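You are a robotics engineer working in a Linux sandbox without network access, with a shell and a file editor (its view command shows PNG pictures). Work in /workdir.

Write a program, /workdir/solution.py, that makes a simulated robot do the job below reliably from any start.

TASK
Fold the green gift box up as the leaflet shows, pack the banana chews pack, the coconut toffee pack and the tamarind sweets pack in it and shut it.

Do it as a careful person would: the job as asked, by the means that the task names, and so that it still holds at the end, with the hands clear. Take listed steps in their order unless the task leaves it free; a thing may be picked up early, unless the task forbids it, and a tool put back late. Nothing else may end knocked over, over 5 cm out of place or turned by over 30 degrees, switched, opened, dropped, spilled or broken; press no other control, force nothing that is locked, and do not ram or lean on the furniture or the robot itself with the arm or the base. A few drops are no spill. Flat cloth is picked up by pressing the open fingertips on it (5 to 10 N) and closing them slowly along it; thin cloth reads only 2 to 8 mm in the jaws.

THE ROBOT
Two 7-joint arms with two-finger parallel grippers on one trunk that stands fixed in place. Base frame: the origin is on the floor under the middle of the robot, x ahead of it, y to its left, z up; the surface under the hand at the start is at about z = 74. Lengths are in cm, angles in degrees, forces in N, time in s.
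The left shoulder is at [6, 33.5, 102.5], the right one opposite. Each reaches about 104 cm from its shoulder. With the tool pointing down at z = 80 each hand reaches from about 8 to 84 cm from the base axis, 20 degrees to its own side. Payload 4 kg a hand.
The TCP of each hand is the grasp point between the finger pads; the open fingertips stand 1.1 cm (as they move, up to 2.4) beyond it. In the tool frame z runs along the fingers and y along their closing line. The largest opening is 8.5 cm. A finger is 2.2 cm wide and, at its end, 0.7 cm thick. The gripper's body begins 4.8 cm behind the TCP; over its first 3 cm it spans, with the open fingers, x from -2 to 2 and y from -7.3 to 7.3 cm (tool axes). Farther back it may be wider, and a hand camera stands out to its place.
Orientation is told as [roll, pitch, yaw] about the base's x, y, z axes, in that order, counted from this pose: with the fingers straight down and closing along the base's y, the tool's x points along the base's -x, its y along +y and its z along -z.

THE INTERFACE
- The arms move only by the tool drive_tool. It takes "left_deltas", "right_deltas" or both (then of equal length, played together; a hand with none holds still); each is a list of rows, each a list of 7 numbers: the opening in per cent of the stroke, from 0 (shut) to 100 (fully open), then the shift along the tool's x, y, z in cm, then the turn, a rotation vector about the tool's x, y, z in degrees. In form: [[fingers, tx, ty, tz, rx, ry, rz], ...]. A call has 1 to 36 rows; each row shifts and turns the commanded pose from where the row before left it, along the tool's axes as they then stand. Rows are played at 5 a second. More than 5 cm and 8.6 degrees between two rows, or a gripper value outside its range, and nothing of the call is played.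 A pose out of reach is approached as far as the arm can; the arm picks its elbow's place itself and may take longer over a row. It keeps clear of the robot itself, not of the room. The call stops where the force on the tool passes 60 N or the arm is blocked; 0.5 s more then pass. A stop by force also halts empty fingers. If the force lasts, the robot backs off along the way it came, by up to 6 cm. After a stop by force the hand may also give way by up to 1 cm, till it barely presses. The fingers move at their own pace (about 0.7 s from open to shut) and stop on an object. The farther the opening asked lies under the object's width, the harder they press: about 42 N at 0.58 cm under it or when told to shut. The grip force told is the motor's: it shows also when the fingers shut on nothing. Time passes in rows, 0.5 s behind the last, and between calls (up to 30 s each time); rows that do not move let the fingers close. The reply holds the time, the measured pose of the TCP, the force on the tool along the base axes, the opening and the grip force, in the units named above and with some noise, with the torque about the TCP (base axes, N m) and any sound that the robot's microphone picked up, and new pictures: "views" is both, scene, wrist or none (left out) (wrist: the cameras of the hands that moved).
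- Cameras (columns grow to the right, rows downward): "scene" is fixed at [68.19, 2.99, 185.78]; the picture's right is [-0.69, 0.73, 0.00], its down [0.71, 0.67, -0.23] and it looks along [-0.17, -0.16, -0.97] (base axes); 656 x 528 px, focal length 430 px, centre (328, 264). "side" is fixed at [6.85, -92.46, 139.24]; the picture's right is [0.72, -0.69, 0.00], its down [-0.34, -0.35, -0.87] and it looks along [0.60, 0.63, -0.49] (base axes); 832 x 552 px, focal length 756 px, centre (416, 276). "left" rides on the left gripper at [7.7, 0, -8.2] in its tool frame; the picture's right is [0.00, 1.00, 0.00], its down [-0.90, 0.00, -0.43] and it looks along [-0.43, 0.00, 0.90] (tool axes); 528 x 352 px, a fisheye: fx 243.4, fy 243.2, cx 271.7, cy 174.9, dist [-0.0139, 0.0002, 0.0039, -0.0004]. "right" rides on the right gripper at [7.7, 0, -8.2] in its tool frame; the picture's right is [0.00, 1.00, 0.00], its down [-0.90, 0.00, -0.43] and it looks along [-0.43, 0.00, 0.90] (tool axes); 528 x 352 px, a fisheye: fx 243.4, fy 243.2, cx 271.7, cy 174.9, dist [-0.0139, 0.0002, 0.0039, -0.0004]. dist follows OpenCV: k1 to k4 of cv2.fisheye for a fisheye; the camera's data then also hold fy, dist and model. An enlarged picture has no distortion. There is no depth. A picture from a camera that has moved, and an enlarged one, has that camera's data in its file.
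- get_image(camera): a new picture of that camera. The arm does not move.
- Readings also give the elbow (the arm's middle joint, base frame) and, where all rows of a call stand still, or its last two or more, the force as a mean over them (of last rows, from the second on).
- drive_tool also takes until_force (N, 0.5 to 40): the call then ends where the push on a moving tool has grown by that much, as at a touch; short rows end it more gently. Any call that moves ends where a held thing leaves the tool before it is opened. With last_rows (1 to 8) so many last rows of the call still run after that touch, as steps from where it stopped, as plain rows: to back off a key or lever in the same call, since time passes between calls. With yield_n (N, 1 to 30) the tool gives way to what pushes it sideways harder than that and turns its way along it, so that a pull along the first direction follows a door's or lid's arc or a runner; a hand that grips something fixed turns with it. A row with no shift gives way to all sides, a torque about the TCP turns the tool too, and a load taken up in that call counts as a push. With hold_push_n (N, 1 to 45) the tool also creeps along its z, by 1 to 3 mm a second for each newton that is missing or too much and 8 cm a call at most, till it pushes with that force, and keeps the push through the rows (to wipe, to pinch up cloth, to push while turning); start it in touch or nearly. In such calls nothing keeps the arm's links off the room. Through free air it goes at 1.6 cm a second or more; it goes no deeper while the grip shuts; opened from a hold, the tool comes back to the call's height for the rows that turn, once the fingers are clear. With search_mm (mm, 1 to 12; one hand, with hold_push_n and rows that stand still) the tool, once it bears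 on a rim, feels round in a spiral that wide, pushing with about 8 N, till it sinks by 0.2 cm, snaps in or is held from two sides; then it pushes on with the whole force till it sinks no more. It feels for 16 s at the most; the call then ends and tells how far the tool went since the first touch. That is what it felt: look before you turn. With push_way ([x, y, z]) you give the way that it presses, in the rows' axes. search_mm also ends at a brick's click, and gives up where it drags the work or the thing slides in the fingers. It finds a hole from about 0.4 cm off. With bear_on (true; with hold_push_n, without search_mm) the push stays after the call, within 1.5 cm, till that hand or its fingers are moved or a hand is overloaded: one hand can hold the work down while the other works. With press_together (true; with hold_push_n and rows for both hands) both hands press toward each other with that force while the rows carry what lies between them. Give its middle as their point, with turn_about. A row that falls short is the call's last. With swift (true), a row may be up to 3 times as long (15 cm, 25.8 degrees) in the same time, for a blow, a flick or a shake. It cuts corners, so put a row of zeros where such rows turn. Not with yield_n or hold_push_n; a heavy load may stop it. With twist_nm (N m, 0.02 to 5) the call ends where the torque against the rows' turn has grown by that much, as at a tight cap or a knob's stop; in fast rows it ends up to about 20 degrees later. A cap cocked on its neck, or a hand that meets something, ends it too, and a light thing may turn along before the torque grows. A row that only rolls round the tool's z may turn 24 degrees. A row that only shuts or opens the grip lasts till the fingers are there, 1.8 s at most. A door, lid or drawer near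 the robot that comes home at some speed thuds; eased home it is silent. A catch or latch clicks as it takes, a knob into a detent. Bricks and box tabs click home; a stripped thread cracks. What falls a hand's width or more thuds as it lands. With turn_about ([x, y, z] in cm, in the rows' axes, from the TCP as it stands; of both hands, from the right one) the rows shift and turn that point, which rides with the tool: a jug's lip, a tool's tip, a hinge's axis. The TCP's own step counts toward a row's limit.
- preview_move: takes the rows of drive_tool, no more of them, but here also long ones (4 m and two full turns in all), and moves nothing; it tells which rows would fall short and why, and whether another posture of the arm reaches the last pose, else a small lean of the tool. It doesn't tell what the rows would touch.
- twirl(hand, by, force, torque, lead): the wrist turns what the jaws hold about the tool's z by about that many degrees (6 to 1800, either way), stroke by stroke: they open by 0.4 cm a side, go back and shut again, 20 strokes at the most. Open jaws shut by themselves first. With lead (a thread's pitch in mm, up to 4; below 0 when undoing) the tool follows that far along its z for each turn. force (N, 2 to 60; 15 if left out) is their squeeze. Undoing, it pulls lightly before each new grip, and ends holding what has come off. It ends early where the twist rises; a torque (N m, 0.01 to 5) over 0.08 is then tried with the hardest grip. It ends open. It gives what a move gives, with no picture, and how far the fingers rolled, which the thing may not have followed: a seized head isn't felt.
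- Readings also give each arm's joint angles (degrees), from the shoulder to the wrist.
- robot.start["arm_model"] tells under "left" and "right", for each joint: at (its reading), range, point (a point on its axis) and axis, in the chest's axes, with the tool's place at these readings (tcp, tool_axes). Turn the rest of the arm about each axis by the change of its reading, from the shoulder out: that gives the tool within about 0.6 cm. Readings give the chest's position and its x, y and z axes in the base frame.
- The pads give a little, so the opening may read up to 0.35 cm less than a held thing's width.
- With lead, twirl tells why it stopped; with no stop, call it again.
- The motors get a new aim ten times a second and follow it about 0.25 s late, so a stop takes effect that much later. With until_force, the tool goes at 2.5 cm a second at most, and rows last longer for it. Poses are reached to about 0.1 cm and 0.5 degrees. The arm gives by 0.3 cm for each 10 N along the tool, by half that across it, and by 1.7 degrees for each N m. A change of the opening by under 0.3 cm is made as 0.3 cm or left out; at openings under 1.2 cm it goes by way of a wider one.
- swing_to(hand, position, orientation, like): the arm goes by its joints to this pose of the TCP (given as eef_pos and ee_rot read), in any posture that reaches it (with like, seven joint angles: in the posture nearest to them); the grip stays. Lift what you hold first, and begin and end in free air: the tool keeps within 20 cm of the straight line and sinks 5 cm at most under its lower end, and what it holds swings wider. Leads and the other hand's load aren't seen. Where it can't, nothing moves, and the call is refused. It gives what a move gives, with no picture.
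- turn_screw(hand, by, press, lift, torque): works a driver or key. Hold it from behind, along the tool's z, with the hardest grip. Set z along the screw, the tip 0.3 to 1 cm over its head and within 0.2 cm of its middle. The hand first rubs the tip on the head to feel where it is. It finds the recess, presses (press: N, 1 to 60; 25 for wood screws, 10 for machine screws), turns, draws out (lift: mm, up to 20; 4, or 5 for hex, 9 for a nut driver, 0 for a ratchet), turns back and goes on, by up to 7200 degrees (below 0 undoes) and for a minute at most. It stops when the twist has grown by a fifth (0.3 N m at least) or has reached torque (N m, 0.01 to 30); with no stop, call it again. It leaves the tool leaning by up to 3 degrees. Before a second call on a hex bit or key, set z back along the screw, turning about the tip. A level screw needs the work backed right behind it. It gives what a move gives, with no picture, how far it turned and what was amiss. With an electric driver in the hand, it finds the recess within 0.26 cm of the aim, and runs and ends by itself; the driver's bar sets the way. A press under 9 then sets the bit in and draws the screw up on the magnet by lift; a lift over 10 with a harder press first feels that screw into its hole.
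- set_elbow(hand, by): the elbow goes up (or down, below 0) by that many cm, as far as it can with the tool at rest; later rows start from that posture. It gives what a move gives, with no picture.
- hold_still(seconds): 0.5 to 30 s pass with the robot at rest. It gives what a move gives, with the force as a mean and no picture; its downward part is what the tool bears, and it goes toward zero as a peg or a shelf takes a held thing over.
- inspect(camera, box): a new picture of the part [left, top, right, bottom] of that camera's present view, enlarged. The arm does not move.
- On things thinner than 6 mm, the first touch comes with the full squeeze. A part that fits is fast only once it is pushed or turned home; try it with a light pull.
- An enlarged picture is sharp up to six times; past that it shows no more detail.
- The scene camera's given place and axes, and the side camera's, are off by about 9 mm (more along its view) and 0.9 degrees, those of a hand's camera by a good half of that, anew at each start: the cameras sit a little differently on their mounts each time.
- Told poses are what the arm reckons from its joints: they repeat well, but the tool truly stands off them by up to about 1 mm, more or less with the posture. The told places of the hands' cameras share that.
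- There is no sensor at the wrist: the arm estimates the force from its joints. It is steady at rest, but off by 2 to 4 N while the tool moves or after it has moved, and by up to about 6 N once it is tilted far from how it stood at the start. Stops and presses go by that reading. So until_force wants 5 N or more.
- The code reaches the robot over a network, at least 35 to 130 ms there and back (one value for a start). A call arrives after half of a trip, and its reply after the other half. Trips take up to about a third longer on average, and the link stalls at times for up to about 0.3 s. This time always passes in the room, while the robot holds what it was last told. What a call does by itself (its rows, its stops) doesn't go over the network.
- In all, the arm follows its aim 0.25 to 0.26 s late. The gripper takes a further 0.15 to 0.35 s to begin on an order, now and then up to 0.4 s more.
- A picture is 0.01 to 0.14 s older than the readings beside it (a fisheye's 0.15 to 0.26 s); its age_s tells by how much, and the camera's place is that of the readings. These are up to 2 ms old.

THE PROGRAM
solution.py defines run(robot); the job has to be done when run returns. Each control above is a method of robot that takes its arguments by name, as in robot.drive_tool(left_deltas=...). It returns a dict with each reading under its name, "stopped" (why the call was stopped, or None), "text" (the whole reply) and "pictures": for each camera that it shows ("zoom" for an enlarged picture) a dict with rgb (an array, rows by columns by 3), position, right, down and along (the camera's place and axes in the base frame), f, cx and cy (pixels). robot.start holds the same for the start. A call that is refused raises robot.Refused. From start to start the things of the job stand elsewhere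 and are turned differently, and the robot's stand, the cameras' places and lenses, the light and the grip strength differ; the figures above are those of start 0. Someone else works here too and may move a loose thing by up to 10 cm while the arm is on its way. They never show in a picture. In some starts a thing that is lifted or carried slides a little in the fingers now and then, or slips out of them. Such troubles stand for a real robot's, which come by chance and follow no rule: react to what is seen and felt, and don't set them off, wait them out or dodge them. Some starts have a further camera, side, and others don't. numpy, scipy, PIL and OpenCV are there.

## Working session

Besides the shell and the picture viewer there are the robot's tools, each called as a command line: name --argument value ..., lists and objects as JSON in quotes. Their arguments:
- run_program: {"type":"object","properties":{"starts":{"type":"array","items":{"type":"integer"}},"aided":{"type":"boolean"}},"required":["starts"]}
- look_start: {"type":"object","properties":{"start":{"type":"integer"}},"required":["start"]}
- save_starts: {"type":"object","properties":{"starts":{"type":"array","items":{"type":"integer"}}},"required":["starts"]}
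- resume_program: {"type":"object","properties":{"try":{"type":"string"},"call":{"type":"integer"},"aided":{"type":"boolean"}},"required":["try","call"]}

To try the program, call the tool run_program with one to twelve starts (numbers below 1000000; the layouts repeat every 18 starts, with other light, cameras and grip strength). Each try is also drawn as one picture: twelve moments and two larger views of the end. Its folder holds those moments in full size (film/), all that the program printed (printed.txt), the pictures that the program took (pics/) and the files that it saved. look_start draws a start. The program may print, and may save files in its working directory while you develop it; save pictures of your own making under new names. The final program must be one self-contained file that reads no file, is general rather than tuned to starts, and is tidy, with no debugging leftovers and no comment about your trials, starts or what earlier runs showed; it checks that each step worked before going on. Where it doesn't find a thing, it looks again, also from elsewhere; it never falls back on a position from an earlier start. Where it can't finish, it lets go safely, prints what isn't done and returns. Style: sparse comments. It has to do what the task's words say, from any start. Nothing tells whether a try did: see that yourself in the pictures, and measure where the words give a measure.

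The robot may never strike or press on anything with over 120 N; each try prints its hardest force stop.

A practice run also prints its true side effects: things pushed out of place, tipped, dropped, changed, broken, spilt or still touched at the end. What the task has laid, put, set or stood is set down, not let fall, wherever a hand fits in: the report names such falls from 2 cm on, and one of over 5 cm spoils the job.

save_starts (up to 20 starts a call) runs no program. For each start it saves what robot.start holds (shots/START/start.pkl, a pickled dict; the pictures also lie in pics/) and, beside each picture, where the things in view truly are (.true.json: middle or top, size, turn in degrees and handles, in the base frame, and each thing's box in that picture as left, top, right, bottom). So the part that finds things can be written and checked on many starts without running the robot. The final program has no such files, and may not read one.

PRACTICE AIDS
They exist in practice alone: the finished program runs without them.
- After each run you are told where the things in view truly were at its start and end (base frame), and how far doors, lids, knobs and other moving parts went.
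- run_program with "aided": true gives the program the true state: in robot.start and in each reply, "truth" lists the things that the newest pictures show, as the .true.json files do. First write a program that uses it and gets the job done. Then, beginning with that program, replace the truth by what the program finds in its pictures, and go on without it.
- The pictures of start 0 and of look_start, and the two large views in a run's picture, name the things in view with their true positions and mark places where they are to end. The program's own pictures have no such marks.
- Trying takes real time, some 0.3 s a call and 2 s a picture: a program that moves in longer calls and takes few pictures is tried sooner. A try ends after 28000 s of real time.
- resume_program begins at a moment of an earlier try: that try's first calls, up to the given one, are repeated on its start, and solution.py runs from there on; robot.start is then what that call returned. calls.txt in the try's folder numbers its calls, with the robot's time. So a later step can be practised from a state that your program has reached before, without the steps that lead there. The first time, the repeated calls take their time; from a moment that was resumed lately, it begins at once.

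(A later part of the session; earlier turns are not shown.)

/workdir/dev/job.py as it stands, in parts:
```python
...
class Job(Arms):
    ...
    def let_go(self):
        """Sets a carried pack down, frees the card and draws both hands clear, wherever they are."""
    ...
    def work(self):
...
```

View /workdir/tmp/leaf.png

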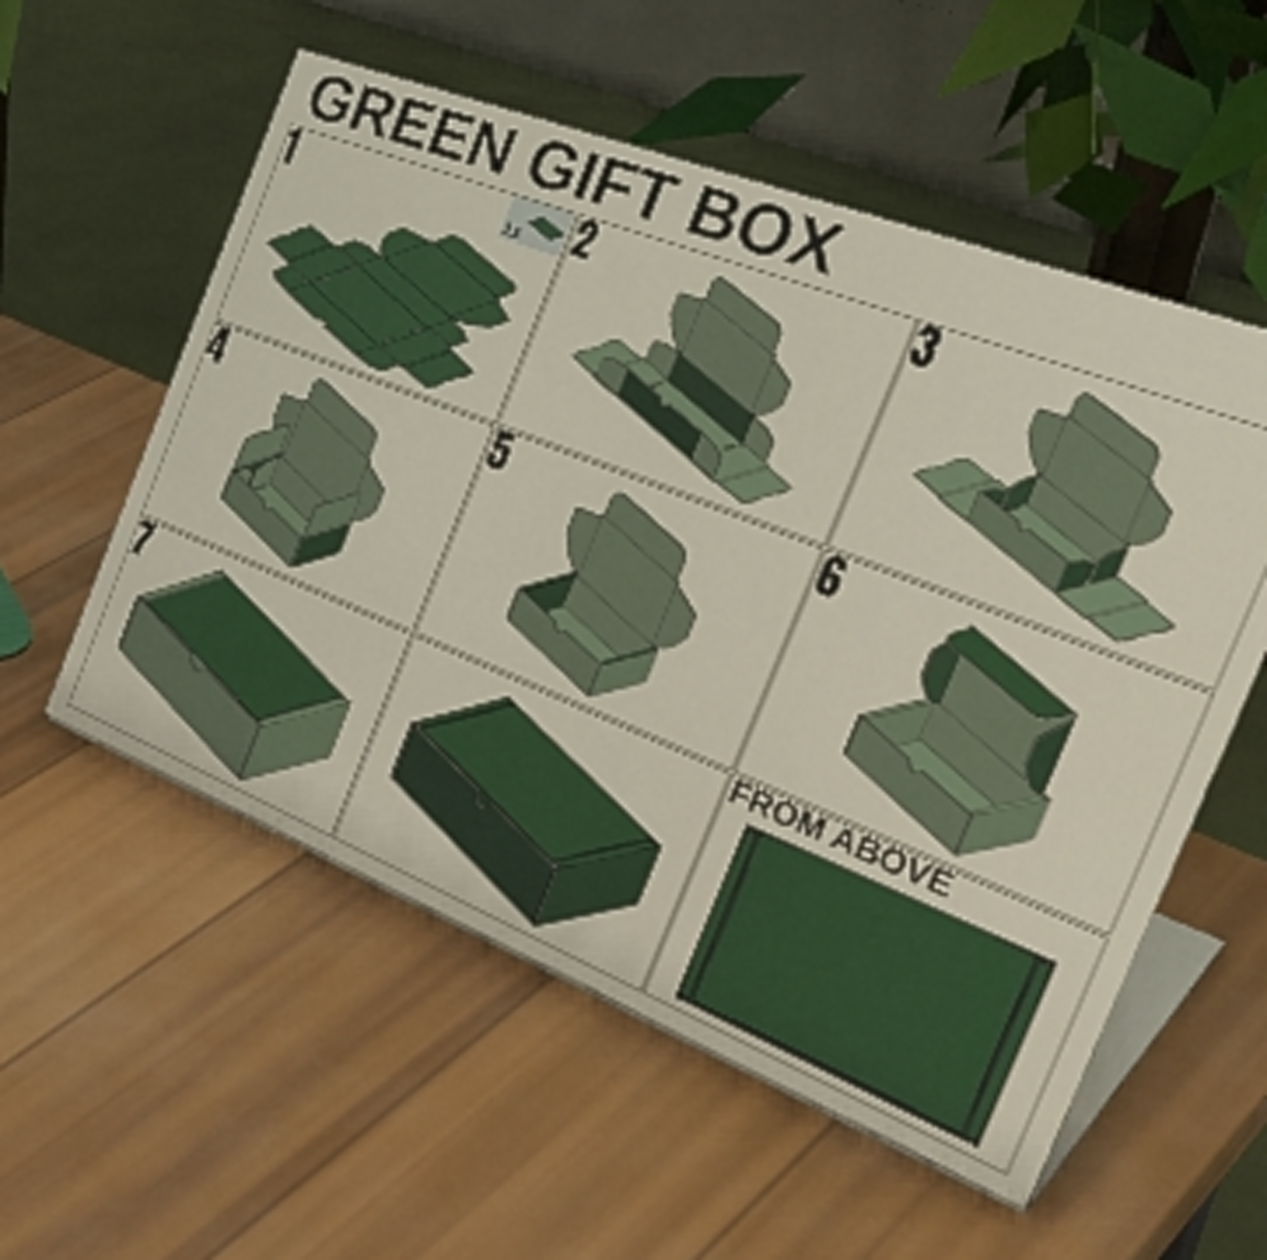

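```bash
cd /workdir; cat > dev/head.py <<'E'
"""Folds the green gift box as its leaflet shows, packs the three sweets packs in it and shuts it."""
E
cat > dev/tail.py <<'E'


def run(robot):
    job = Job(robot)
    try:
        job.work()
    except Failed as trouble:
        print(f'Stopped: {trouble}. Not done: {", ".join(job.to_do)}.')
        try:
            job.let_go()
        except Failed as trouble:
            print(f'The hands could not be drawn clear: {trouble}.')
E
cat > dev/final <<'E'
#!/bin/bash
# the clean build
cd /workdir; { cat dev/head.py dev/core.py dev/see.py dev/plan.py dev/job.py | grep -v '#D$' | sed 's/except Failed as trouble:/except Failed:/'; cat dev/tail.py; } > solution.py
python3 -m py_compile solution.py; python3 -m pyflakes solution.py 2>/dev/null; grep -nE "log\(|show\(|seen\(|self\.found\(|truth|#D" solution.py; wc solution.py
E
chmod +x dev/final; dev/final; cp solution.py dev/old/final_v1.py; awk 'length>130' solution.py | wc -l
```

```text
267:        warm, cool = np.log(red / green), np.log(blue / green)
413:    light = np.log(view.sample(view.rgb[..., 1], points) + 1) * (-1 if name == 'banana' else 1)
432:    red, green, blue = np.log(cv2.GaussianBlur(view.sample(view.rgb, points), (0, 0), 1.1 / pitch) + 1).transpose(2, 0, 1)
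 1227  7721 60718 solution.py
15
```

run_program --starts '[100,101,102,103,104,105,106,107,109,111]'

```text
start 100: the program ran to its end; ended at 865 s after 352 calls; force stops 0; side effects: none; picture: runs/052_start100/film.png
truly, at the start (base frame, cm): green gift box middle [54.3, -1.7, 74.1], turned -64.0 degrees; banana chews pack middle [43.7, 37.8, 75.1], turned -18.0 degrees; green gift box inside top [54.6, -1.5, 74.3], turned -64.0 degrees; coconut toffee pack middle [60.4, 30.8, 75.1], turned 94.0 degrees; tamarind sweets pack middle [56.9, -35.1, 75.1], turned -130.0 degrees; green gift box right front ear middle [51.4, -18.1, 74.1], turned to -0.0 degrees (shut 90.0, open 0.0); green gift box right outer wall middle [60.5, -14.4, 74.1], turned to 0.0 degrees (shut 90.0, open 0.0); green gift box right wall top middle [62.1, -17.6, 74.1], turned to 0.0 degrees (shut 90.0, open 0.0); green gift box front wall middle [45.4, -6.1, 74.1], turned to 0.0 degrees (shut 90.0, open 0.0); green gift box right inner wall middle [63.6, -20.7, 74.1], turned to 0.0 degrees (shut 90.0, open 0.0); green gift box left inner wall middle [44.9, 17.3, 74.1], turned to 0.0 degrees (shut 90.0, open 0.0); green gift box right back ear middle [69.0, -9.5, 74.1], turned to 0.0 degrees (shut 90.0, open 0.0); green gift box left wall top middle [46.5, 14.2, 74.1], turned to 0.0 degrees (shut 90.0, open 0.0); green gift box back wall middle [63.2, 2.7, 74.1], turned to -0.0 degrees (shut 90.0, open 0.0); green gift box left back ear middle [57.1, 14.7, 74.1], turned to 0.0 degrees (shut 90.0, open 0.0); green gift box left outer wall middle [48.1, 11.0, 74.1], turned to 0.0 degrees (shut 90.0, open 0.0)
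truly, at the end (base frame, cm): green gift box middle [53.6, 11.1, 74.1], turned -89.0 degrees; banana chews pack middle [54.1, 17.8, 75.4], turned 1.0 degrees; green gift box inside top [54.0, 11.1, 74.3], turned -89.0 degrees; coconut toffee pack middle [54.0, 4.7, 75.4], turned -179.0 degrees; tamarind sweets pack middle [54.1, 11.2, 75.4], turned 1.0 degrees; green gift box right wall top middle [53.8, 0.6, 80.7], turned to 86.1 degrees (shut 90.0, open 0.0); green gift box left wall top middle [53.4, 21.7, 80.6], turned to 92.7 degrees (shut 90.0, open 0.0); green gift box right front ear middle [50.1, 0.6, 77.3], turned to 89.6 degrees (shut 90.0, open 0.0); green gift box left front ear middle [49.7, 21.6, 77.3], turned to 89.6 degrees (shut 90.0, open 0.0); green gift box right outer wall middle [53.8, 0.3, 77.4], turned to 89.6 degrees (shut 90.0, open 0.0); green gift box left outer wall middle [53.4, 22.0, 77.4], turned to 89.6 degrees (shut 90.0, open 0.0); green gift box right lid wing middle [53.7, 1.5, 78.0], turned to 92.5 degrees (shut 90.0, open 0.0); green gift box right inner wall middle [53.8, 1.0, 77.5], turned to 93.3 degrees (shut 90.0, open 0.0); green gift box left lid wing middle [53.4, 20.7, 78.0], turned to 92.5 degrees (shut 90.0, open 0.0); green gift box left inner wall middle [53.4, 21.3, 77.4], turned to 86.6 degrees (shut 90.0, open 0.0); green gift box right back ear middle [57.3, 0.7, 77.2], turned to 89.6 degrees (shut 90.0, open 0.0)
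truly, parts that move: green gift box right front ear turns from 90 (shut) to 0 (open) degrees: -0 at the start, -33.8 to 154.8 on the way, 89.6 at the end; green gift box right outer wall turns from 90 (shut) to 0 (open) degrees: 0 at the start, -0.1 to 90.5 on the way, 89.6 at the end; green gift box right wall top turns from 90 (shut) to 0 (open) degrees: 0 at the start, 0 to 89.2 on the way, 86.1 at the end; green gift box front wall turns from 90 (shut) to 0 (open) degrees: 0 at the start, 0 to 148.1 on the way, 89.2 at the end; green gift box right inner wall turns from 90 (shut) to 0 (open) degrees: 0 at the start, -0.1 to 134 on the way, 93.3 at the end; green gift box left inner wall turns from 90 (shut) to 0 (open) degrees: 0 at the start, 0 to 136 on the way, 86.6 at the end; green gift box right back ear turns from 90 (shut) to 0 (open) degrees: 0 at the start, -25.1 to 149.3 on the way, 89.6 at the end; green gift box left wall top turns from 90 (shut) to 0 (open) degrees: 0 at the start, 0 to 94.2 on the way, 92.7 at the end

start 101: the program ran to its end; ended at 866 s after 348 calls; force stops 0; side effects: none; picture: runs/052_start101/film.png
truly, at the start (base frame, cm): green gift box middle [38.7, -5.4, 74.1], turned -61.0 degrees; banana chews pack middle [39.5, 36.6, 75.1], turned -71.0 degrees; green gift box inside top [39.0, -5.2, 74.3], turned -61.0 degrees; coconut toffee pack middle [54.8, 29.1, 75.1], turned 88.0 degrees; tamarind sweets pack middle [33.3, -32.9, 75.1], turned 151.0 degrees; green gift box left lid wing middle [50.1, 14.8, 74.1], turned to 0.0 degrees (shut 90.0, open 0.0); green gift box left back ear middle [40.7, 11.1, 74.1], turned to 0.0 degrees (shut 90.0, open 0.0); green gift box lid middle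 [55.9, 4.1, 74.1], turned to 0.0 degrees (shut 90.0, open 0.0); green gift box tuck flap middle [64.1, 8.7, 74.1], turned to -0.0 degrees (shut 90.0, open 0.0); green gift box back wall middle [47.3, -0.6, 74.1], turned to -0.0 degrees (shut 90.0, open 0.0); green gift box left wall top middle [30.1, 10.1, 74.1], turned to 0.0 degrees (shut 90.0, open 0.0); green gift box left outer wall middle [31.8, 6.9, 74.1], turned to 0.0 degrees (shut 90.0, open 0.0); green gift box left inner wall middle [28.4, 13.2, 74.1], turned to 0.0 degrees (shut 90.0, open 0.0); green gift box right outer wall middle [45.5, -17.7, 74.1], turned to 0.0 degrees (shut 90.0, open 0.0); green gift box right back ear middle [53.8, -12.5, 74.1], turned to 0.0 degrees (shut 90.0, open 0.0); green gift box right wall top middle [47.2, -20.9, 74.1], turned to 0.0 degrees (shut 90.0, open 0.0)
truly, at the end (base frame, cm): green gift box middle [52.7, 11.1, 74.1], turned -91.0 degrees; banana chews pack middle [53.4, 17.6, 75.4], turned -1.0 degrees; green gift box inside top [53.1, 11.1, 74.3], turned -91.0 degrees; coconut toffee pack middle [52.7, 4.6, 75.4], turned -2.0 degrees; tamarind sweets pack middle [53.5, 11.0, 75.4], turned 179.0 degrees; green gift box left wall top middle [53.0, 21.6, 80.6], turned to 91.5 degrees (shut 90.0, open 0.0); green gift box right wall top middle [52.5, 0.5, 80.7], turned to 87.4 degrees (shut 90.0, open 0.0); green gift box left front ear middle [49.3, 21.6, 77.3], turned to 89.6 degrees (shut 90.0, open 0.0); green gift box right front ear middle [48.8, 0.6, 77.3], turned to 89.6 degrees (shut 90.0, open 0.0); green gift box left outer wall middle [53.0, 21.9, 77.4], turned to 89.6 degrees (shut 90.0, open 0.0); green gift box right outer wall middle [52.5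, 0.2, 77.4], turned to 89.6 degrees (shut 90.0, open 0.0); green gift box left lid wing middle [52.9, 20.6, 78.0], turned to 93.7 degrees (shut 90.0, open 0.0); green gift box left inner wall middle [53.0, 21.2, 77.4], turned to 87.8 degrees (shut 90.0, open 0.0); green gift box right lid wing middle [52.5, 1.5, 78.0], turned to 92.8 degrees (shut 90.0, open 0.0); green gift box right inner wall middle [52.5, 0.9, 77.5], turned to 92.0 degrees (shut 90.0, open 0.0); green gift box left back ear middle [56.5, 21.5, 77.2], turned to 89.6 degrees (shut 90.0, open 0.0)
truly, parts that move: green gift box left lid wing turns from 90 (shut) to 0 (open) degrees: 0 at the start, -19.1 to 159.3 on the way, 93.7 at the end; green gift box left back ear turns from 90 (shut) to 0 (open) degrees: 0 at the start, -52.8 to 150.9 on the way, 89.6 at the end; green gift box lid turns from 90 (shut) to 0 (open) degrees: 0 at the start, -52 to 90.9 on the way, 90.9 at the end; green gift box tuck flap turns from 90 (shut) to 0 (open) degrees: -0 at the start, -0 to 134 on the way, 88.7 at the end; green gift box back wall turns from 90 (shut) to 0 (open) degrees: -0 at the start, -0 to 153.3 on the way, 91.1 at the end; green gift box left wall top turns from 90 (shut) to 0 (open) degrees: 0 at the start, 0 to 93.5 on the way, 91.5 at the end; green gift box left outer wall turns from 90 (shut) to 0 (open) degrees: 0 at the start, -0.1 to 90.5 on the way, 89.6 at the end; green gift box left inner wall turns from 90 (shut) to 0 (open) degrees: 0 at the start, 0 to 136.7 on the way, 87.8 at the end

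start 102: the program ran to its end; ended at 895 s after 363 calls; force stops 0; side effects: none; picture: runs/052_start102/film.png
truly, at the start (base frame, cm): green gift box middle [48.5, -6.4, 74.1], turned 150.0 degrees; banana chews pack middle [36.1, 22.0, 75.1], turned 22.0 degrees; green gift box inside top [48.3, -6.7, 74.3], turned 150.0 degrees; coconut toffee pack middle [54.2, 37.4, 75.1], turned 18.0 degrees; tamarind sweets pack middle [49.3, -42.4, 75.1], turned -149.0 degrees; green gift box left back ear middle [55.2, -21.6, 74.1], turned to 0.0 degrees (shut 90.0, open 0.0); green gift box right front ear middle [41.9, 8.9, 74.1], turned to -0.0 degrees (shut 90.0, open 0.0); green gift box left lid wing middle [49.0, -29.6, 74.1], turned to 0.0 degrees (shut 90.0, open 0.0); green gift box back wall middle [43.5, -14.9, 74.1], turned to -0.0 degrees (shut 90.0, open 0.0); green gift box lid middle [38.6, -23.3, 74.1], turned to 0.0 degrees (shut 90.0, open 0.0); green gift box left outer wall middle [60.7, -13.5, 74.1], turned to 0.0 degrees (shut 90.0, open 0.0); green gift box front wall middle [53.5, 2.2, 74.1], turned to 0.0 degrees (shut 90.0, open 0.0); green gift box left wall top middle [63.8, -15.3, 74.1], turned to 0.0 degrees (shut 90.0, open 0.0); green gift box left inner wall middle [66.8, -17.1, 74.1], turned to 0.0 degrees (shut 90.0, open 0.0); green gift box tuck flap middle [33.8, -31.4, 74.1], turned to -0.0 degrees (shut 90.0, open 0.0); green gift box right outer wall middle [36.4, 0.8, 74.1], turned to 0.0 degrees (shut 90.0, open 0.0)
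truly, at the end (base frame, cm): green gift box middle [53.5, 11.2, 74.1], turned -89.0 degrees; banana chews pack middle [53.8, 17.8, 75.4], turned 2.0 degrees; green gift box inside top [53.9, 11.2, 74.3], turned -89.0 degrees; tamarind sweets pack middle [54.2, 11.3, 75.4], turned 1.0 degrees; green gift box left wall top middle [53.2, 21.7, 80.7], turned to 89.5 degrees (shut 90.0, open 0.0); green gift box right wall top middle [53.8, 0.7, 80.7], turned to 84.1 degrees (shut 90.0, open 0.0); green gift box left front ear middle [49.5, 21.6, 77.3], turned to 89.6 degrees (shut 90.0, open 0.0); green gift box right front ear middle [50.1, 0.6, 77.3], turned to 89.6 degrees (shut 90.0, open 0.0); green gift box left outer wall middle [53.2, 22.0, 77.4], turned to 89.6 degrees (shut 90.0, open 0.0); green gift box right outer wall middle [53.8, 0.3, 77.4], turned to 89.6 degrees (shut 90.0, open 0.0); green gift box left lid wing middle [53.2, 20.8, 78.0], turned to 92.2 degrees (shut 90.0, open 0.0); green gift box right inner wall middle [53.8, 1.0, 77.5], turned to 95.2 degrees (shut 90.0, open 0.0); green gift box left inner wall middle [53.2, 21.3, 77.5], turned to 89.8 degrees (shut 90.0, open 0.0); green gift box right lid wing middle [53.7, 1.7, 78.0], turned to 94.5 degrees (shut 90.0, open 0.0); green gift box left back ear middle [56.8, 21.8, 77.2], turned to 89.6 degrees (shut 90.0, open 0.0); green gift box right back ear middle [57.4, 0.8, 77.2], turned to 89.6 degrees (shut 90.0, open 0.0)
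truly, parts that move: green gift box left back ear turns from 90 (shut) to 0 (open) degrees: 0 at the start, -40.1 to 149.7 on the way, 89.6 at the end; green gift box right front ear turns from 90 (shut) to 0 (open) degrees: -0 at the start, -34.2 to 154.6 on the way, 89.6 at the end; green gift box left lid wing turns from 90 (shut) to 0 (open) degrees: 0 at the start, -19.2 to 156.7 on the way, 92.2 at the end; green gift box back wall turns from 90 (shut) to 0 (open) degrees: -0 at the start, -0 to 149.9 on the way, 91.2 at the end; green gift box lid turns from 90 (shut) to 0 (open) degrees: 0 at the start, -52.5 to 90.9 on the way, 90.9 at the end; green gift box left outer wall turns from 90 (shut) to 0 (open) degrees: 0 at the start, -0.1 to 90.5 on the way, 89.6 at the end; green gift box front wall turns from 90 (shut) to 0 (open) degrees: 0 at the start, 0 to 146.2 on the way, 89.2 at the end; green gift box left wall top turns from 90 (shut) to 0 (open) degrees: 0 at the start, 0 to 91.5 on the way, 89.5 at the end

start 103: the program ran to its end; ended at 632 s after 232 calls; force stops 0; side effects: none; picture: runs/052_start103/film.png
truly, at the start (base frame, cm): green gift box middle [59.4, 6.3, 74.1], turned -167.0 degrees; banana chews pack middle [48.5, 34.7, 75.1], turned 81.0 degrees; green gift box inside top [59.5, 5.9, 74.3], turned -167.0 degrees; coconut toffee pack middle [63.2, 29.0, 75.1], turned -90.0 degrees; tamarind sweets pack middle [42.9, -30.5, 75.1], turned -167.0 degrees; green gift box right back ear middle [48.5, -6.3, 74.1], turned to 0.0 degrees (shut 90.0, open 0.0); green gift box front wall middle [57.2, 15.9, 74.1], turned to 0.0 degrees (shut 90.0, open 0.0); green gift box right lid wing middle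 [52.1, -15.7, 74.1], turned to 0.0 degrees (shut 90.0, open 0.0); green gift box right wall top middle [42.2, 2.3, 74.1], turned to 0.0 degrees (shut 90.0, open 0.0); green gift box right outer wall middle [45.7, 3.1, 74.1], turned to 0.0 degrees (shut 90.0, open 0.0); green gift box right inner wall middle [38.7, 1.5, 74.1], turned to 0.0 degrees (shut 90.0, open 0.0); green gift box right front ear middle [44.0, 12.8, 74.1], turned to -0.0 degrees (shut 90.0, open 0.0); green gift box left front ear middle [70.3, 18.9, 74.1], turned to -0.0 degrees (shut 90.0, open 0.0); green gift box back wall middle [61.7, -3.3, 74.1], turned to -0.0 degrees (shut 90.0, open 0.0); green gift box lid middle [63.9, -12.8, 74.1], turned to 0.0 degrees (shut 90.0, open 0.0); green gift box tuck flap middle [66.0, -22.0, 74.1], turned to -0.0 degrees (shut 90.0, open 0.0)
truly, at the end (base frame, cm): green gift box middle [52.0, 11.1, 74.1], turned -92.0 degrees; banana chews pack middle [39.4, 42.0, 75.1], turned 0.0 degrees; green gift box inside top [52.4, 11.1, 74.3], turned -92.0 degrees; coconut toffee pack middle [67.6, 38.0, 75.1], turned 0.0 degrees; tamarind sweets pack middle [42.9, -30.5, 75.1], turned -167.0 degrees; green gift box left lid wing middle [61.3, 22.9, 86.9], turned to 4.0 degrees (shut 90.0, open 0.0); green gift box right lid wing middle [60.7, -1.3, 86.9], turned to 0.4 degrees (shut 90.0, open 0.0); green gift box left wall top middle [52.3, 21.6, 80.6], turned to 91.3 degrees (shut 90.0, open 0.0); green gift box right inner wall middle [51.4, -7.8, 78.5], turned to 42.8 degrees (shut 90.0, open 0.0); green gift box tuck flap middle [64.2, 10.7, 95.6], turned to 0.1 degrees (shut 90.0, open 0.0); green gift box right front ear middle [48.0, 0.5, 77.3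], turned to 85.5 degrees (shut 90.0, open 0.0); green gift box left front ear middle [48.7, 21.7, 77.3], turned to 89.6 degrees (shut 90.0, open 0.0); green gift box left outer wall middle [52.3, 21.9, 77.4], turned to 89.6 degrees (shut 90.0, open 0.0); green gift box left inner wall middle [52.3, 21.2, 77.4], turned to 88.1 degrees (shut 90.0, open 0.0); green gift box lid middle [61.0, 10.8, 86.8], turned to -18.7 degrees (shut 90.0, open 0.0); green gift box right wall top middle [51.5, -6.5, 75.3], turned to 21.0 degrees (shut 90.0, open 0.0)
truly, parts that move: green gift box right back ear turns from 90 (shut) to 0 (open) degrees: 0 at the start, -28.5 to 150.7 on the way, 86.6 at the end; green gift box front wall turns from 90 (shut) to 0 (open) degrees: 0 at the start, 0 to 148.2 on the way, 89.5 at the end; green gift box right lid wing turns from 90 (shut) to 0 (open) degrees: 0 at the start, 0 to 0.6 on the way, 0.4 at the end; green gift box right wall top turns from 90 (shut) to 0 (open) degrees: 0 at the start, 0 to 49.5 on the way, 21 at the end; green gift box right outer wall turns from 90 (shut) to 0 (open) degrees: 0 at the start, -0.1 to 20.4 on the way, 8.3 at the end; green gift box right inner wall turns from 90 (shut) to 0 (open) degrees: 0 at the start, 0 to 86.6 on the way, 42.8 at the end; green gift box right front ear turns from 90 (shut) to 0 (open) degrees: -0 at the start, -33.7 to 152.6 on the way, 85.5 at the end; green gift box left front ear turns from 90 (shut) to 0 (open) degrees: -0 at the start, -33.3 to 154.2 on the way, 89.6 at the end
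Stopped: could not raise a side. Not done: fold the box, put the banana pack in, put the coconut pack in, put the tamarind pack in, shut the lid.

start 104: the program ran to its end; ended at 911 s after 366 calls; force stops 0; side effects: none; picture: runs/052_start104/film.png
truly, at the start (base frame, cm): green gift box middle [57.8, -11.0, 74.1], turned -91.0 degrees; banana chews pack middle [46.4, 11.7, 75.1], turned 180.0 degrees; green gift box inside top [58.2, -11.0, 74.3], turned -91.0 degrees; coconut toffee pack middle [33.2, 26.9, 75.1], turned -94.0 degrees; tamarind sweets pack middle [51.6, -45.1, 75.1], turned 2.0 degrees; green gift box left inner wall middle [58.0, 10.2, 74.1], turned to 0.0 degrees (shut 90.0, open 0.0); green gift box left wall top middle [57.9, 6.7, 74.1], turned to 0.0 degrees (shut 90.0, open 0.0); green gift box left outer wall middle [57.9, 3.1, 74.1], turned to 0.0 degrees (shut 90.0, open 0.0); green gift box left front ear middle [48.1, 2.6, 74.1], turned to -0.0 degrees (shut 90.0, open 0.0); green gift box right front ear middle [47.9, -24.4, 74.1], turned to -0.0 degrees (shut 90.0, open 0.0); green gift box right outer wall middle [57.7, -25.1, 74.1], turned to 0.0 degrees (shut 90.0, open 0.0); green gift box right wall top middle [57.6, -28.7, 74.1], turned to 0.0 degrees (shut 90.0, open 0.0); green gift box left back ear middle [67.7, 2.4, 74.1], turned to 0.0 degrees (shut 90.0, open 0.0); green gift box right inner wall middle [57.6, -32.2, 74.1], turned to 0.0 degrees (shut 90.0, open 0.0); green gift box front wall middle [47.9, -10.9, 74.1], turned to 0.0 degrees (shut 90.0, open 0.0); green gift box right back ear middle [67.4, -24.6, 74.1], turned to 0.0 degrees (shut 90.0, open 0.0)
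truly, at the end (base frame, cm): green gift box middle [53.3, 10.0, 74.1], turned -88.0 degrees; banana chews pack middle [53.8, 16.4, 75.4], turned -177.0 degrees; green gift box inside top [53.7, 10.0, 74.3], turned -88.0 degrees; coconut toffee pack middle [53.9, 4.0, 75.4], turned -179.0 degrees; tamarind sweets pack middle [54.1, 10.2, 75.4], turned 2.0 degrees; green gift box right wall top middle [53.7, -0.5, 80.7], turned to 87.0 degrees (shut 90.0, open 0.0); green gift box left wall top middle [52.9, 20.5, 80.6], turned to 92.0 degrees (shut 90.0, open 0.0); green gift box right front ear middle [50.0, -0.6, 77.3], turned to 89.6 degrees (shut 90.0, open 0.0); green gift box left front ear middle [49.3, 20.4, 77.3], turned to 89.6 degrees (shut 90.0, open 0.0); green gift box right outer wall middle [53.7, -0.8, 77.4], turned to 89.6 degrees (shut 90.0, open 0.0); green gift box left outer wall middle [52.9, 20.8, 77.4], turned to 89.6 degrees (shut 90.0, open 0.0); green gift box right lid wing middle [53.6, 0.4, 78.0], turned to 92.8 degrees (shut 90.0, open 0.0); green gift box right inner wall middle [53.6, -0.1, 77.5], turned to 92.3 degrees (shut 90.0, open 0.0); green gift box left lid wing middle [53.0, 19.5, 78.0], turned to 94.3 degrees (shut 90.0, open 0.0); green gift box left inner wall middle [53.0, 20.1, 77.4], turned to 87.4 degrees (shut 90.0, open 0.0); green gift box right back ear middle [57.2, -0.4, 77.2], turned to 89.6 degrees (shut 90.0, open 0.0)
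truly, parts that move: green gift box left inner wall turns from 90 (shut) to 0 (open) degrees: 0 at the start, 0 to 137.2 on the way, 87.4 at the end; green gift box left wall top turns from 90 (shut) to 0 (open) degrees: 0 at the start, 0 to 94 on the way, 92 at the end; green gift box left outer wall turns from 90 (shut) to 0 (open) degrees: 0 at the start, -0.1 to 90.5 on the way, 89.6 at the end; green gift box left front ear turns from 90 (shut) to 0 (open) degrees: -0 at the start, -31.9 to 155.3 on the way, 89.6 at the end; green gift box right front ear turns from 90 (shut) to 0 (open) degrees: -0 at the start, -33.9 to 153.4 on the way, 89.6 at the end; green gift box right outer wall turns from 90 (shut) to 0 (open) degrees: 0 at the start, -0.1 to 90.5 on the way, 89.6 at the end; green gift box right wall top turns from 90 (shut) to 0 (open) degrees: 0 at the start, 0 to 90.1 on the way, 87 at the end; green gift box left back ear turns from 90 (shut) to 0 (open) degrees: 0 at the start, -48.4 to 149.8 on the way, 89.6 at the end

start 105: the program ran to its end; ended at 891 s after 372 calls; force stops 0; side effects: none; picture: runs/052_start105/film.png
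truly, at the start (base frame, cm): green gift box middle [55.8, -4.1, 74.1], turned -83.0 degrees; banana chews pack middle [51.6, 26.6, 75.1], turned -165.0 degrees; green gift box inside top [56.2, -4.0, 74.3], turned -83.0 degrees; coconut toffee pack middle [67.8, 18.0, 75.1], turned 160.0 degrees; tamarind sweets pack middle [41.0, -54.3, 75.1], turned -26.0 degrees; green gift box left front ear middle [44.5, 8.2, 74.1], turned to -0.0 degrees (shut 90.0, open 0.0); green gift box right front ear middle [47.6, -18.6, 74.1], turned to -0.0 degrees (shut 90.0, open 0.0); green gift box right inner wall middle [58.2, -25.1, 74.1], turned to 0.0 degrees (shut 90.0, open 0.0); green gift box right wall top middle [57.8, -21.6, 74.1], turned to 0.0 degrees (shut 90.0, open 0.0); green gift box left wall top middle [53.7, 13.5, 74.1], turned to 0.0 degrees (shut 90.0, open 0.0); green gift box left outer wall middle [54.1, 10.0, 74.1], turned to 0.0 degrees (shut 90.0, open 0.0); green gift box right outer wall middle [57.4, -18.1, 74.1], turned to 0.0 degrees (shut 90.0, open 0.0); green gift box left inner wall middle [53.3, 17.0, 74.1], turned to 0.0 degrees (shut 90.0, open 0.0); green gift box front wall middle [45.9, -5.2, 74.1], turned to 0.0 degrees (shut 90.0, open 0.0); green gift box left back ear middle [63.9, 10.5, 74.1], turned to 0.0 degrees (shut 90.0, open 0.0); green gift box right back ear middle [67.0, -16.3, 74.1], turned to 0.0 degrees (shut 90.0, open 0.0)
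truly, at the end (base frame, cm): green gift box middle [53.2, 12.0, 74.1], turned -91.0 degrees; banana chews pack middle [53.9, 18.5, 75.4], turned 179.0 degrees; green gift box inside top [53.6, 12.0, 74.3], turned -91.0 degrees; coconut toffee pack middle [53.7, 5.8, 75.4], turned 178.0 degrees; green gift box left wall top middle [53.4, 22.6, 80.7], turned to 89.6 degrees (shut 90.0, open 0.0); green gift box right wall top middle [53.0, 1.5, 80.7], turned to 84.5 degrees (shut 90.0, open 0.0); green gift box right front ear middle [49.3, 1.6, 77.3], turned to 89.6 degrees (shut 90.0, open 0.0); green gift box left front ear middle [49.7, 22.6, 77.3], turned to 89.6 degrees (shut 90.0, open 0.0); green gift box left outer wall middle [53.4, 22.9, 77.4], turned to 89.6 degrees (shut 90.0, open 0.0); green gift box right outer wall middle [53.0, 1.2, 77.4], turned to 89.6 degrees (shut 90.0, open 0.0); green gift box right lid wing middle [53.0, 2.5, 78.0], turned to 93.3 degrees (shut 90.0, open 0.0); green gift box left lid wing middle [53.4, 21.5, 78.0], turned to 94.5 degrees (shut 90.0, open 0.0); green gift box right inner wall middle [53.0, 1.9, 77.5], turned to 94.9 degrees (shut 90.0, open 0.0); green gift box left inner wall middle [53.4, 22.2, 77.5], turned to 89.8 degrees (shut 90.0, open 0.0); green gift box left back ear middle [57.0, 22.5, 77.2], turned to 89.6 degrees (shut 90.0, open 0.0); green gift box right back ear middle [56.6, 1.5, 77.2], turned to 89.6 degrees (shut 90.0, open 0.0)
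truly, parts that move: green gift box left front ear turns from 90 (shut) to 0 (open) degrees: -0 at the start, -27.9 to 154.4 on the way, 89.6 at the end; green gift box right front ear turns from 90 (shut) to 0 (open) degrees: -0 at the start, -33.6 to 154.4 on the way, 89.6 at the end; green gift box right inner wall turns from 90 (shut) to 0 (open) degrees: 0 at the start, -0.1 to 136.9 on the way, 94.9 at the end; green gift box right wall top turns from 90 (shut) to 0 (open) degrees: 0 at the start, 0 to 87.5 on the way, 84.5 at the end; green gift box left wall top turns from 90 (shut) to 0 (open) degrees: 0 at the start, 0 to 91.2 on the way, 89.6 at the end; green gift box left outer wall turns from 90 (shut) to 0 (open) degrees: 0 at the start, -0.1 to 90.5 on the way, 89.6 at the end; green gift box right outer wall turns from 90 (shut) to 0 (open) degrees: 0 at the start, -0.1 to 90.5 on the way, 89.6 at the end; green gift box left inner wall turns from 90 (shut) to 0 (open) degrees: 0 at the start, 0 to 130.5 on the way, 89.8 at the end

start 106: the program ran to its end; ended at 840 s after 339 calls; force stops 0; side effects: none; picture: runs/052_start106/film.png
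truly, at the start (base frame, cm): green gift box middle [52.9, -4.0, 74.1], turned -69.0 degrees; banana chews pack middle [44.2, 39.0, 75.1], turned -81.0 degrees; green gift box inside top [53.2, -3.9, 74.3], turned -69.0 degrees; coconut toffee pack middle [56.3, 27.5, 75.1], turned 3.0 degrees; tamarind sweets pack middle [40.9, -32.9, 75.1], turned -10.0 degrees; green gift box right outer wall middle [57.9, -17.2, 74.1], turned to 0.0 degrees (shut 90.0, open 0.0); green gift box right front ear middle [48.6, -20.1, 74.1], turned to -0.0 degrees (shut 90.0, open 0.0); green gift box right wall top middle [59.2, -20.5, 74.1], turned to 0.0 degrees (shut 90.0, open 0.0); green gift box front wall middle [43.6, -7.5, 74.1], turned to 0.0 degrees (shut 90.0, open 0.0); green gift box right inner wall middle [60.4, -23.8, 74.1], turned to 0.0 degrees (shut 90.0, open 0.0); green gift box right back ear middle [66.8, -13.1, 74.1], turned to 0.0 degrees (shut 90.0, open 0.0); green gift box back wall middle [62.1, -0.5, 74.1], turned to -0.0 degrees (shut 90.0, open 0.0); green gift box left inner wall middle [45.3, 15.8, 74.1], turned to 0.0 degrees (shut 90.0, open 0.0); green gift box left wall top middle [46.6, 12.5, 74.1], turned to 0.0 degrees (shut 90.0, open 0.0); green gift box left front ear middle [38.9, 5.1, 74.1], turned to -0.0 degrees (shut 90.0, open 0.0); green gift box right lid wing middle [75.7, -8.3, 74.1], turned to 0.0 degrees (shut 90.0, open 0.0)
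truly, at the end (base frame, cm): green gift box middle [52.5, 10.6, 74.1], turned -90.0 degrees; banana chews pack middle [52.9, 17.2, 75.4], turned 1.0 degrees; green gift box inside top [52.9, 10.6, 74.3], turned -90.0 degrees; coconut toffee pack middle [53.0, 4.3, 75.4], turned -1.0 degrees; tamarind sweets pack middle [53.2, 10.7, 75.4], turned 0.0 degrees; green gift box left wall top middle [52.5, 21.1, 80.6], turned to 90.5 degrees (shut 90.0, open 0.0); green gift box right wall top middle [52.5, 0.1, 80.7], turned to 83.5 degrees (shut 90.0, open 0.0); green gift box left front ear middle [48.8, 21.1, 77.3], turned to 89.6 degrees (shut 90.0, open 0.0); green gift box left outer wall middle [52.5, 21.5, 77.4], turned to 89.6 degrees (shut 90.0, open 0.0); green gift box right front ear middle [48.8, 0.1, 77.3], turned to 89.6 degrees (shut 90.0, open 0.0); green gift box right outer wall middle [52.5, -0.2, 77.4], turned to 89.6 degrees (shut 90.0, open 0.0); green gift box left lid wing middle [52.5, 20.2, 78.0], turned to 92.8 degrees (shut 90.0, open 0.0); green gift box left inner wall middle [52.5, 20.8, 77.4], turned to 88.8 degrees (shut 90.0, open 0.0); green gift box right lid wing middle [52.5, 1.0, 78.0], turned to 92.4 degrees (shut 90.0, open 0.0); green gift box right inner wall middle [52.5, 0.5, 77.5], turned to 95.8 degrees (shut 90.0, open 0.0); green gift box left back ear middle [56.1, 21.1, 77.2], turned to 89.6 degrees (shut 90.0, open 0.0)
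truly, parts that move: green gift box right outer wall turns from 90 (shut) to 0 (open) degrees: 0 at the start, -0.1 to 90.5 on the way, 89.6 at the end; green gift box right front ear turns from 90 (shut) to 0 (open) degrees: -0 at the start, -33.6 to 153.5 on the way, 89.6 at the end; green gift box right wall top turns from 90 (shut) to 0 (open) degrees: 0 at the start, 0 to 86.9 on the way, 83.5 at the end; green gift box front wall turns from 90 (shut) to 0 (open) degrees: 0 at the start, 0 to 147.3 on the way, 89.2 at the end; green gift box right inner wall turns from 90 (shut) to 0 (open) degrees: 0 at the start, -0.1 to 135 on the way, 95.8 at the end; green gift box right back ear turns from 90 (shut) to 0 (open) degrees: 0 at the start, -13.4 to 150.2 on the way, 89.6 at the end; green gift box back wall turns from 90 (shut) to 0 (open) degrees: -0 at the start, -0 to 147 on the way, 91.2 at the end; green gift box left inner wall turns from 90 (shut) to 0 (open) degrees: 0 at the start, 0 to 131.8 on the way, 88.8 at the end

start 107: the program ran to its end; ended at 884 s after 343 calls; force stops 0; side effects: none; picture: runs/052_start107/film.png
truly, at the start (base frame, cm): green gift box middle [42.8, 3.1, 74.1], turned -76.0 degrees; banana chews pack middle [38.4, 38.4, 75.1], turned -168.0 degrees; green gift box inside top [43.2, 3.2, 74.3], turned -76.0 degrees; coconut toffee pack middle [55.9, 38.5, 75.1], turned -173.0 degrees; tamarind sweets pack middle [52.0, -31.2, 75.1], turned -71.0 degrees; green gift box right back ear middle [55.6, -7.6, 74.1], turned to 0.0 degrees (shut 90.0, open 0.0); green gift box right wall top middle [47.1, -14.0, 74.1], turned to 0.0 degrees (shut 90.0, open 0.0); green gift box right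 outer wall middle [46.2, -10.6, 74.1], turned to 0.0 degrees (shut 90.0, open 0.0); green gift box right inner wall middle [48.0, -17.5, 74.1], turned to 0.0 degrees (shut 90.0, open 0.0); green gift box right lid wing middle [64.9, -3.9, 74.1], turned to 0.0 degrees (shut 90.0, open 0.0); green gift box back wall middle [52.4, 5.5, 74.1], turned to -0.0 degrees (shut 90.0, open 0.0); green gift box left back ear middle [49.0, 18.6, 74.1], turned to 0.0 degrees (shut 90.0, open 0.0); green gift box right front ear middle [36.6, -12.4, 74.1], turned to -0.0 degrees (shut 90.0, open 0.0); green gift box left inner wall middle [37.6, 23.7, 74.1], turned to 0.0 degrees (shut 90.0, open 0.0); green gift box left wall top middle [38.5, 20.3, 74.1], turned to 0.0 degrees (shut 90.0, open 0.0); green gift box left outer wall middle [39.4, 16.8, 74.1], turned to 0.0 degrees (shut 90.0, open 0.0)
truly, at the end (base frame, cm): green gift box middle [53.2, 12.3, 74.1], turned -91.0 degrees; banana chews pack middle [53.9, 18.8, 75.4], turned 179.0 degrees; green gift box inside top [53.6, 12.3, 74.3], turned -91.0 degrees; coconut toffee pack middle [53.8, 5.9, 75.4], turned 178.0 degrees; tamarind sweets pack middle [53.8, 12.3, 75.4], turned -2.0 degrees; green gift box left wall top middle [53.5, 22.8, 80.6], turned to 91.9 degrees (shut 90.0, open 0.0); green gift box right wall top middle [53.0, 1.8, 80.7], turned to 89.0 degrees (shut 90.0, open 0.0); green gift box left front ear middle [49.8, 22.9, 77.3], turned to 89.6 degrees (shut 90.0, open 0.0); green gift box left outer wall middle [53.5, 23.1, 77.4], turned to 89.6 degrees (shut 90.0, open 0.0); green gift box right front ear middle [49.3, 1.9, 77.3], turned to 89.6 degrees (shut 90.0, open 0.0); green gift box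 right outer wall middle [53.0, 1.4, 77.4], turned to 89.6 degrees (shut 90.0, open 0.0); green gift box left lid wing middle [53.4, 21.8, 78.0], turned to 93.5 degrees (shut 90.0, open 0.0); green gift box left inner wall middle [53.5, 22.4, 77.4], turned to 87.4 degrees (shut 90.0, open 0.0); green gift box right lid wing middle [53.0, 2.7, 78.0], turned to 91.6 degrees (shut 90.0, open 0.0); green gift box right inner wall middle [53.0, 2.2, 77.5], turned to 90.4 degrees (shut 90.0, open 0.0); green gift box left back ear middle [57.1, 22.7, 77.2], turned to 89.6 degrees (shut 90.0, open 0.0)
truly, parts that move: green gift box right back ear turns from 90 (shut) to 0 (open) degrees: 0 at the start, -34.6 to 150.8 on the way, 89.6 at the end; green gift box right wall top turns from 90 (shut) to 0 (open) degrees: 0 at the start, 0 to 92 on the way, 89 at the end; green gift box right outer wall turns from 90 (shut) to 0 (open) degrees: 0 at the start, -0.1 to 90.5 on the way, 89.6 at the end; green gift box right inner wall turns from 90 (shut) to 0 (open) degrees: 0 at the start, 0 to 137.2 on the way, 90.4 at the end; green gift box right lid wing turns from 90 (shut) to 0 (open) degrees: 0 at the start, -0.4 to 155.5 on the way, 91.6 at the end; green gift box back wall turns from 90 (shut) to 0 (open) degrees: -0 at the start, -0 to 156 on the way, 91.2 at the end; green gift box left back ear turns from 90 (shut) to 0 (open) degrees: 0 at the start, -62 to 149.3 on the way, 89.6 at the end; green gift box right front ear turns from 90 (shut) to 0 (open) degrees: -0 at the start, -33.9 to 153.9 on the way, 89.6 at the end

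start 109: the program ran to its end; ended at 839 s after 322 calls; force stops 0; side effects: none; picture: runs/052_start109/film.png
truly, at the start (base frame, cm): green gift box middle [43.2, 10.0, 74.1], turned -98.0 degrees; banana chews pack middle [37.1, 46.8, 75.1], turned 105.0 degrees; green gift box inside top [43.6, 9.9, 74.3], turned -98.0 degrees; coconut toffee pack middle [64.1, 25.0, 75.1], turned 10.0 degrees; tamarind sweets pack middle [50.2, -31.1, 75.1], turned -107.0 degrees; green gift box right outer wall middle [41.2, -4.0, 74.1], turned to 0.0 degrees (shut 90.0, open 0.0); green gift box right wall top middle [40.7, -7.5, 74.1], turned to 0.0 degrees (shut 90.0, open 0.0); green gift box left inner wall middle [46.2, 31.0, 74.1], turned to 0.0 degrees (shut 90.0, open 0.0); green gift box right front ear middle [31.6, -2.0, 74.1], turned to -0.0 degrees (shut 90.0, open 0.0); green gift box right inner wall middle [40.2, -11.0, 74.1], turned to 0.0 degrees (shut 90.0, open 0.0); green gift box left wall top middle [45.7, 27.5, 74.1], turned to 0.0 degrees (shut 90.0, open 0.0); green gift box right back ear middle [51.0, -4.7, 74.1], turned to 0.0 degrees (shut 90.0, open 0.0); green gift box left back ear middle [54.8, 22.0, 74.1], turned to 0.0 degrees (shut 90.0, open 0.0); green gift box left outer wall middle [45.2, 24.0, 74.1], turned to 0.0 degrees (shut 90.0, open 0.0); green gift box front wall middle [33.4, 11.4, 74.1], turned to 0.0 degrees (shut 90.0, open 0.0); green gift box left lid wing middle [64.5, 19.2, 74.1], turned to 0.0 degrees (shut 90.0, open 0.0)
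truly, at the end (base frame, cm): green gift box middle [53.3, 10.8, 74.1], turned -93.0 degrees; banana chews pack middle [54.3, 17.4, 75.4], turned -2.0 degrees; green gift box inside top [53.7, 10.8, 74.3], turned -93.0 degrees; coconut toffee pack middle [53.4, 4.6, 75.4], turned -4.0 degrees; tamarind sweets pack middle [53.9, 11.0, 75.4], turned -3.0 degrees; green gift box left wall top middle [53.8, 21.3, 80.7], turned to 89.2 degrees (shut 90.0, open 0.0); green gift box right wall top middle [52.7, 0.3, 80.7], turned to 84.7 degrees (shut 90.0, open 0.0); green gift box left front ear middle [50.1, 21.5, 77.3], turned to 89.6 degrees (shut 90.0, open 0.0); green gift box right front ear middle [49.1, 0.5, 77.3], turned to 89.6 degrees (shut 90.0, open 0.0); green gift box left outer wall middle [53.8, 21.7, 77.4], turned to 89.6 degrees (shut 90.0, open 0.0); green gift box right outer wall middle [52.7, 0.0, 77.4], turned to 89.6 degrees (shut 90.0, open 0.0); green gift box left lid wing middle [53.7, 20.4, 78.0], turned to 93.2 degrees (shut 90.0, open 0.0); green gift box left inner wall middle [53.8, 21.0, 77.5], turned to 90.2 degrees (shut 90.0, open 0.0); green gift box right lid wing middle [52.8, 1.3, 78.0], turned to 92.9 degrees (shut 90.0, open 0.0); green gift box right inner wall middle [52.8, 0.7, 77.5], turned to 94.6 degrees (shut 90.0, open 0.0); green gift box left back ear middle [57.4, 21.2, 77.2], turned to 89.6 degrees (shut 90.0, open 0.0)
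truly, parts that move: green gift box right outer wall turns from 90 (shut) to 0 (open) degrees: 0 at the start, -0.1 to 90.5 on the way, 89.6 at the end; green gift box right wall top turns from 90 (shut) to 0 (open) degrees: 0 at the start, 0 to 87.9 on the way, 84.7 at the end; green gift box left inner wall turns from 90 (shut) to 0 (open) degrees: 0 at the start, 0 to 137 on the way, 90.2 at the end; green gift box right front ear turns from 90 (shut) to 0 (open) degrees: -0 at the start, -33.7 to 153.2 on the way, 89.6 at the end; green gift box right inner wall turns from 90 (shut) to 0 (open) degrees: 0 at the start, 0 to 133.7 on the way, 94.6 at the end; green gift box left wall top turns from 90 (shut) to 0 (open) degrees: 0 at the start, 0 to 90.8 on the way, 89.2 at the end; green gift box right back ear turns from 90 (shut) to 0 (open) degrees: 0 at the start, -31.4 to 151.5 on the way, 89.6 at the end; green gift box left back ear turns from 90 (shut) to 0 (open) degrees: 0 at the start, -57 to 149.5 on the way, 89.6 at the end

start 111: the program ran to its end; ended at 923 s after 359 calls; force stops 0; side effects: none; picture: runs/052_start111/film.png
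truly, at the start (base frame, cm): green gift box middle [46.8, 12.5, 74.1], turned -109.0 degrees; banana chews pack middle [39.3, 41.0, 75.1], turned -31.0 degrees; green gift box inside top [47.2, 12.4, 74.3], turned -109.0 degrees; coconut toffee pack middle [51.3, 49.0, 75.1], turned 54.0 degrees; tamarind sweets pack middle [41.3, -27.9, 75.1], turned -39.0 degrees; green gift box left inner wall middle [53.8, 32.5, 74.1], turned to 0.0 degrees (shut 90.0, open 0.0); green gift box left wall top middle [52.6, 29.2, 74.1], turned to 0.0 degrees (shut 90.0, open 0.0); green gift box left front ear middle [42.0, 28.4, 74.1], turned to -0.0 degrees (shut 90.0, open 0.0); green gift box left outer wall middle [51.5, 25.8, 74.1], turned to 0.0 degrees (shut 90.0, open 0.0); green gift box right inner wall middle [39.9, -7.6, 74.1], turned to 0.0 degrees (shut 90.0, open 0.0); green gift box right wall top middle [41.1, -4.2, 74.1], turned to 0.0 degrees (shut 90.0, open 0.0); green gift box right outer wall middle [42.2, -0.8, 74.1], turned to 0.0 degrees (shut 90.0, open 0.0); green gift box right front ear middle [33.2, 2.9, 74.1], turned to -0.0 degrees (shut 90.0, open 0.0); green gift box left back ear middle [60.5, 22.0, 74.1], turned to 0.0 degrees (shut 90.0, open 0.0); green gift box right back ear middle [51.7, -3.4, 74.1], turned to 0.0 degrees (shut 90.0, open 0.0); green gift box front wall middle [37.5, 15.7, 74.1], turned to 0.0 degrees (shut 90.0, open 0.0)
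truly, at the end (base frame, cm): green gift box middle [53.7, 12.1, 74.1], turned -93.0 degrees; banana chews pack middle [54.7, 18.7, 75.4], turned -2.0 degrees; green gift box inside top [54.1, 12.0, 74.3], turned -93.0 degrees; coconut toffee pack middle [54.2, 5.7, 75.4], turned -3.0 degrees; tamarind sweets pack middle [54.1, 12.2, 75.4], turned -3.0 degrees; green gift box left wall top middle [54.2, 22.6, 80.6], turned to 92.0 degrees (shut 90.0, open 0.0); green gift box right wall top middle [53.2, 1.6, 80.7], turned to 87.9 degrees (shut 90.0, open 0.0); green gift box left front ear middle [50.6, 22.7, 77.3], turned to 89.6 degrees (shut 90.0, open 0.0); green gift box left outer wall middle [54.3, 22.9, 77.4], turned to 89.6 degrees (shut 90.0, open 0.0); green gift box right front ear middle [49.5, 1.7, 77.3], turned to 89.6 degrees (shut 90.0, open 0.0); green gift box right outer wall middle [53.2, 1.2, 77.4], turned to 89.6 degrees (shut 90.0, open 0.0); green gift box left lid wing middle [54.2, 21.7, 78.0], turned to 91.6 degrees (shut 90.0, open 0.0); green gift box left inner wall middle [54.2, 22.2, 77.4], turned to 87.3 degrees (shut 90.0, open 0.0); green gift box right inner wall middle [53.3, 1.9, 77.5], turned to 91.5 degrees (shut 90.0, open 0.0); green gift box right lid wing middle [53.3, 2.5, 78.0], turned to 94.0 degrees (shut 90.0, open 0.0); green gift box left back ear middle [57.8, 22.4, 77.2], turned to 89.6 degrees (shut 90.0, open 0.0)
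truly, parts that move: green gift box left inner wall turns from 90 (shut) to 0 (open) degrees: 0 at the start, 0 to 135.5 on the way, 87.3 at the end; green gift box left wall top turns from 90 (shut) to 0 (open) degrees: 0 at the start, 0 to 94 on the way, 92 at the end; green gift box left front ear turns from 90 (shut) to 0 (open) degrees: -0 at the start, -27.9 to 151.6 on the way, 89.6 at the end; green gift box left outer wall turns from 90 (shut) to 0 (open) degrees: 0 at the start, -0.1 to 90.5 on the way, 89.6 at the end; green gift box right inner wall turns from 90 (shut) to 0 (open) degrees: 0 at the start, -0.1 to 134.8 on the way, 91.5 at the end; green gift box right wall top turns from 90 (shut) to 0 (open) degrees: 0 at the start, 0 to 91.1 on the way, 87.9 at the end; green gift box right outer wall turns from 90 (shut) to 0 (open) degrees: 0 at the start, -0.1 to 90.5 on the way, 89.6 at the end; green gift box right front ear turns from 90 (shut) to 0 (open) degrees: -0 at the start, -34.4 to 152.4 on the way, 89.6 at the end
```

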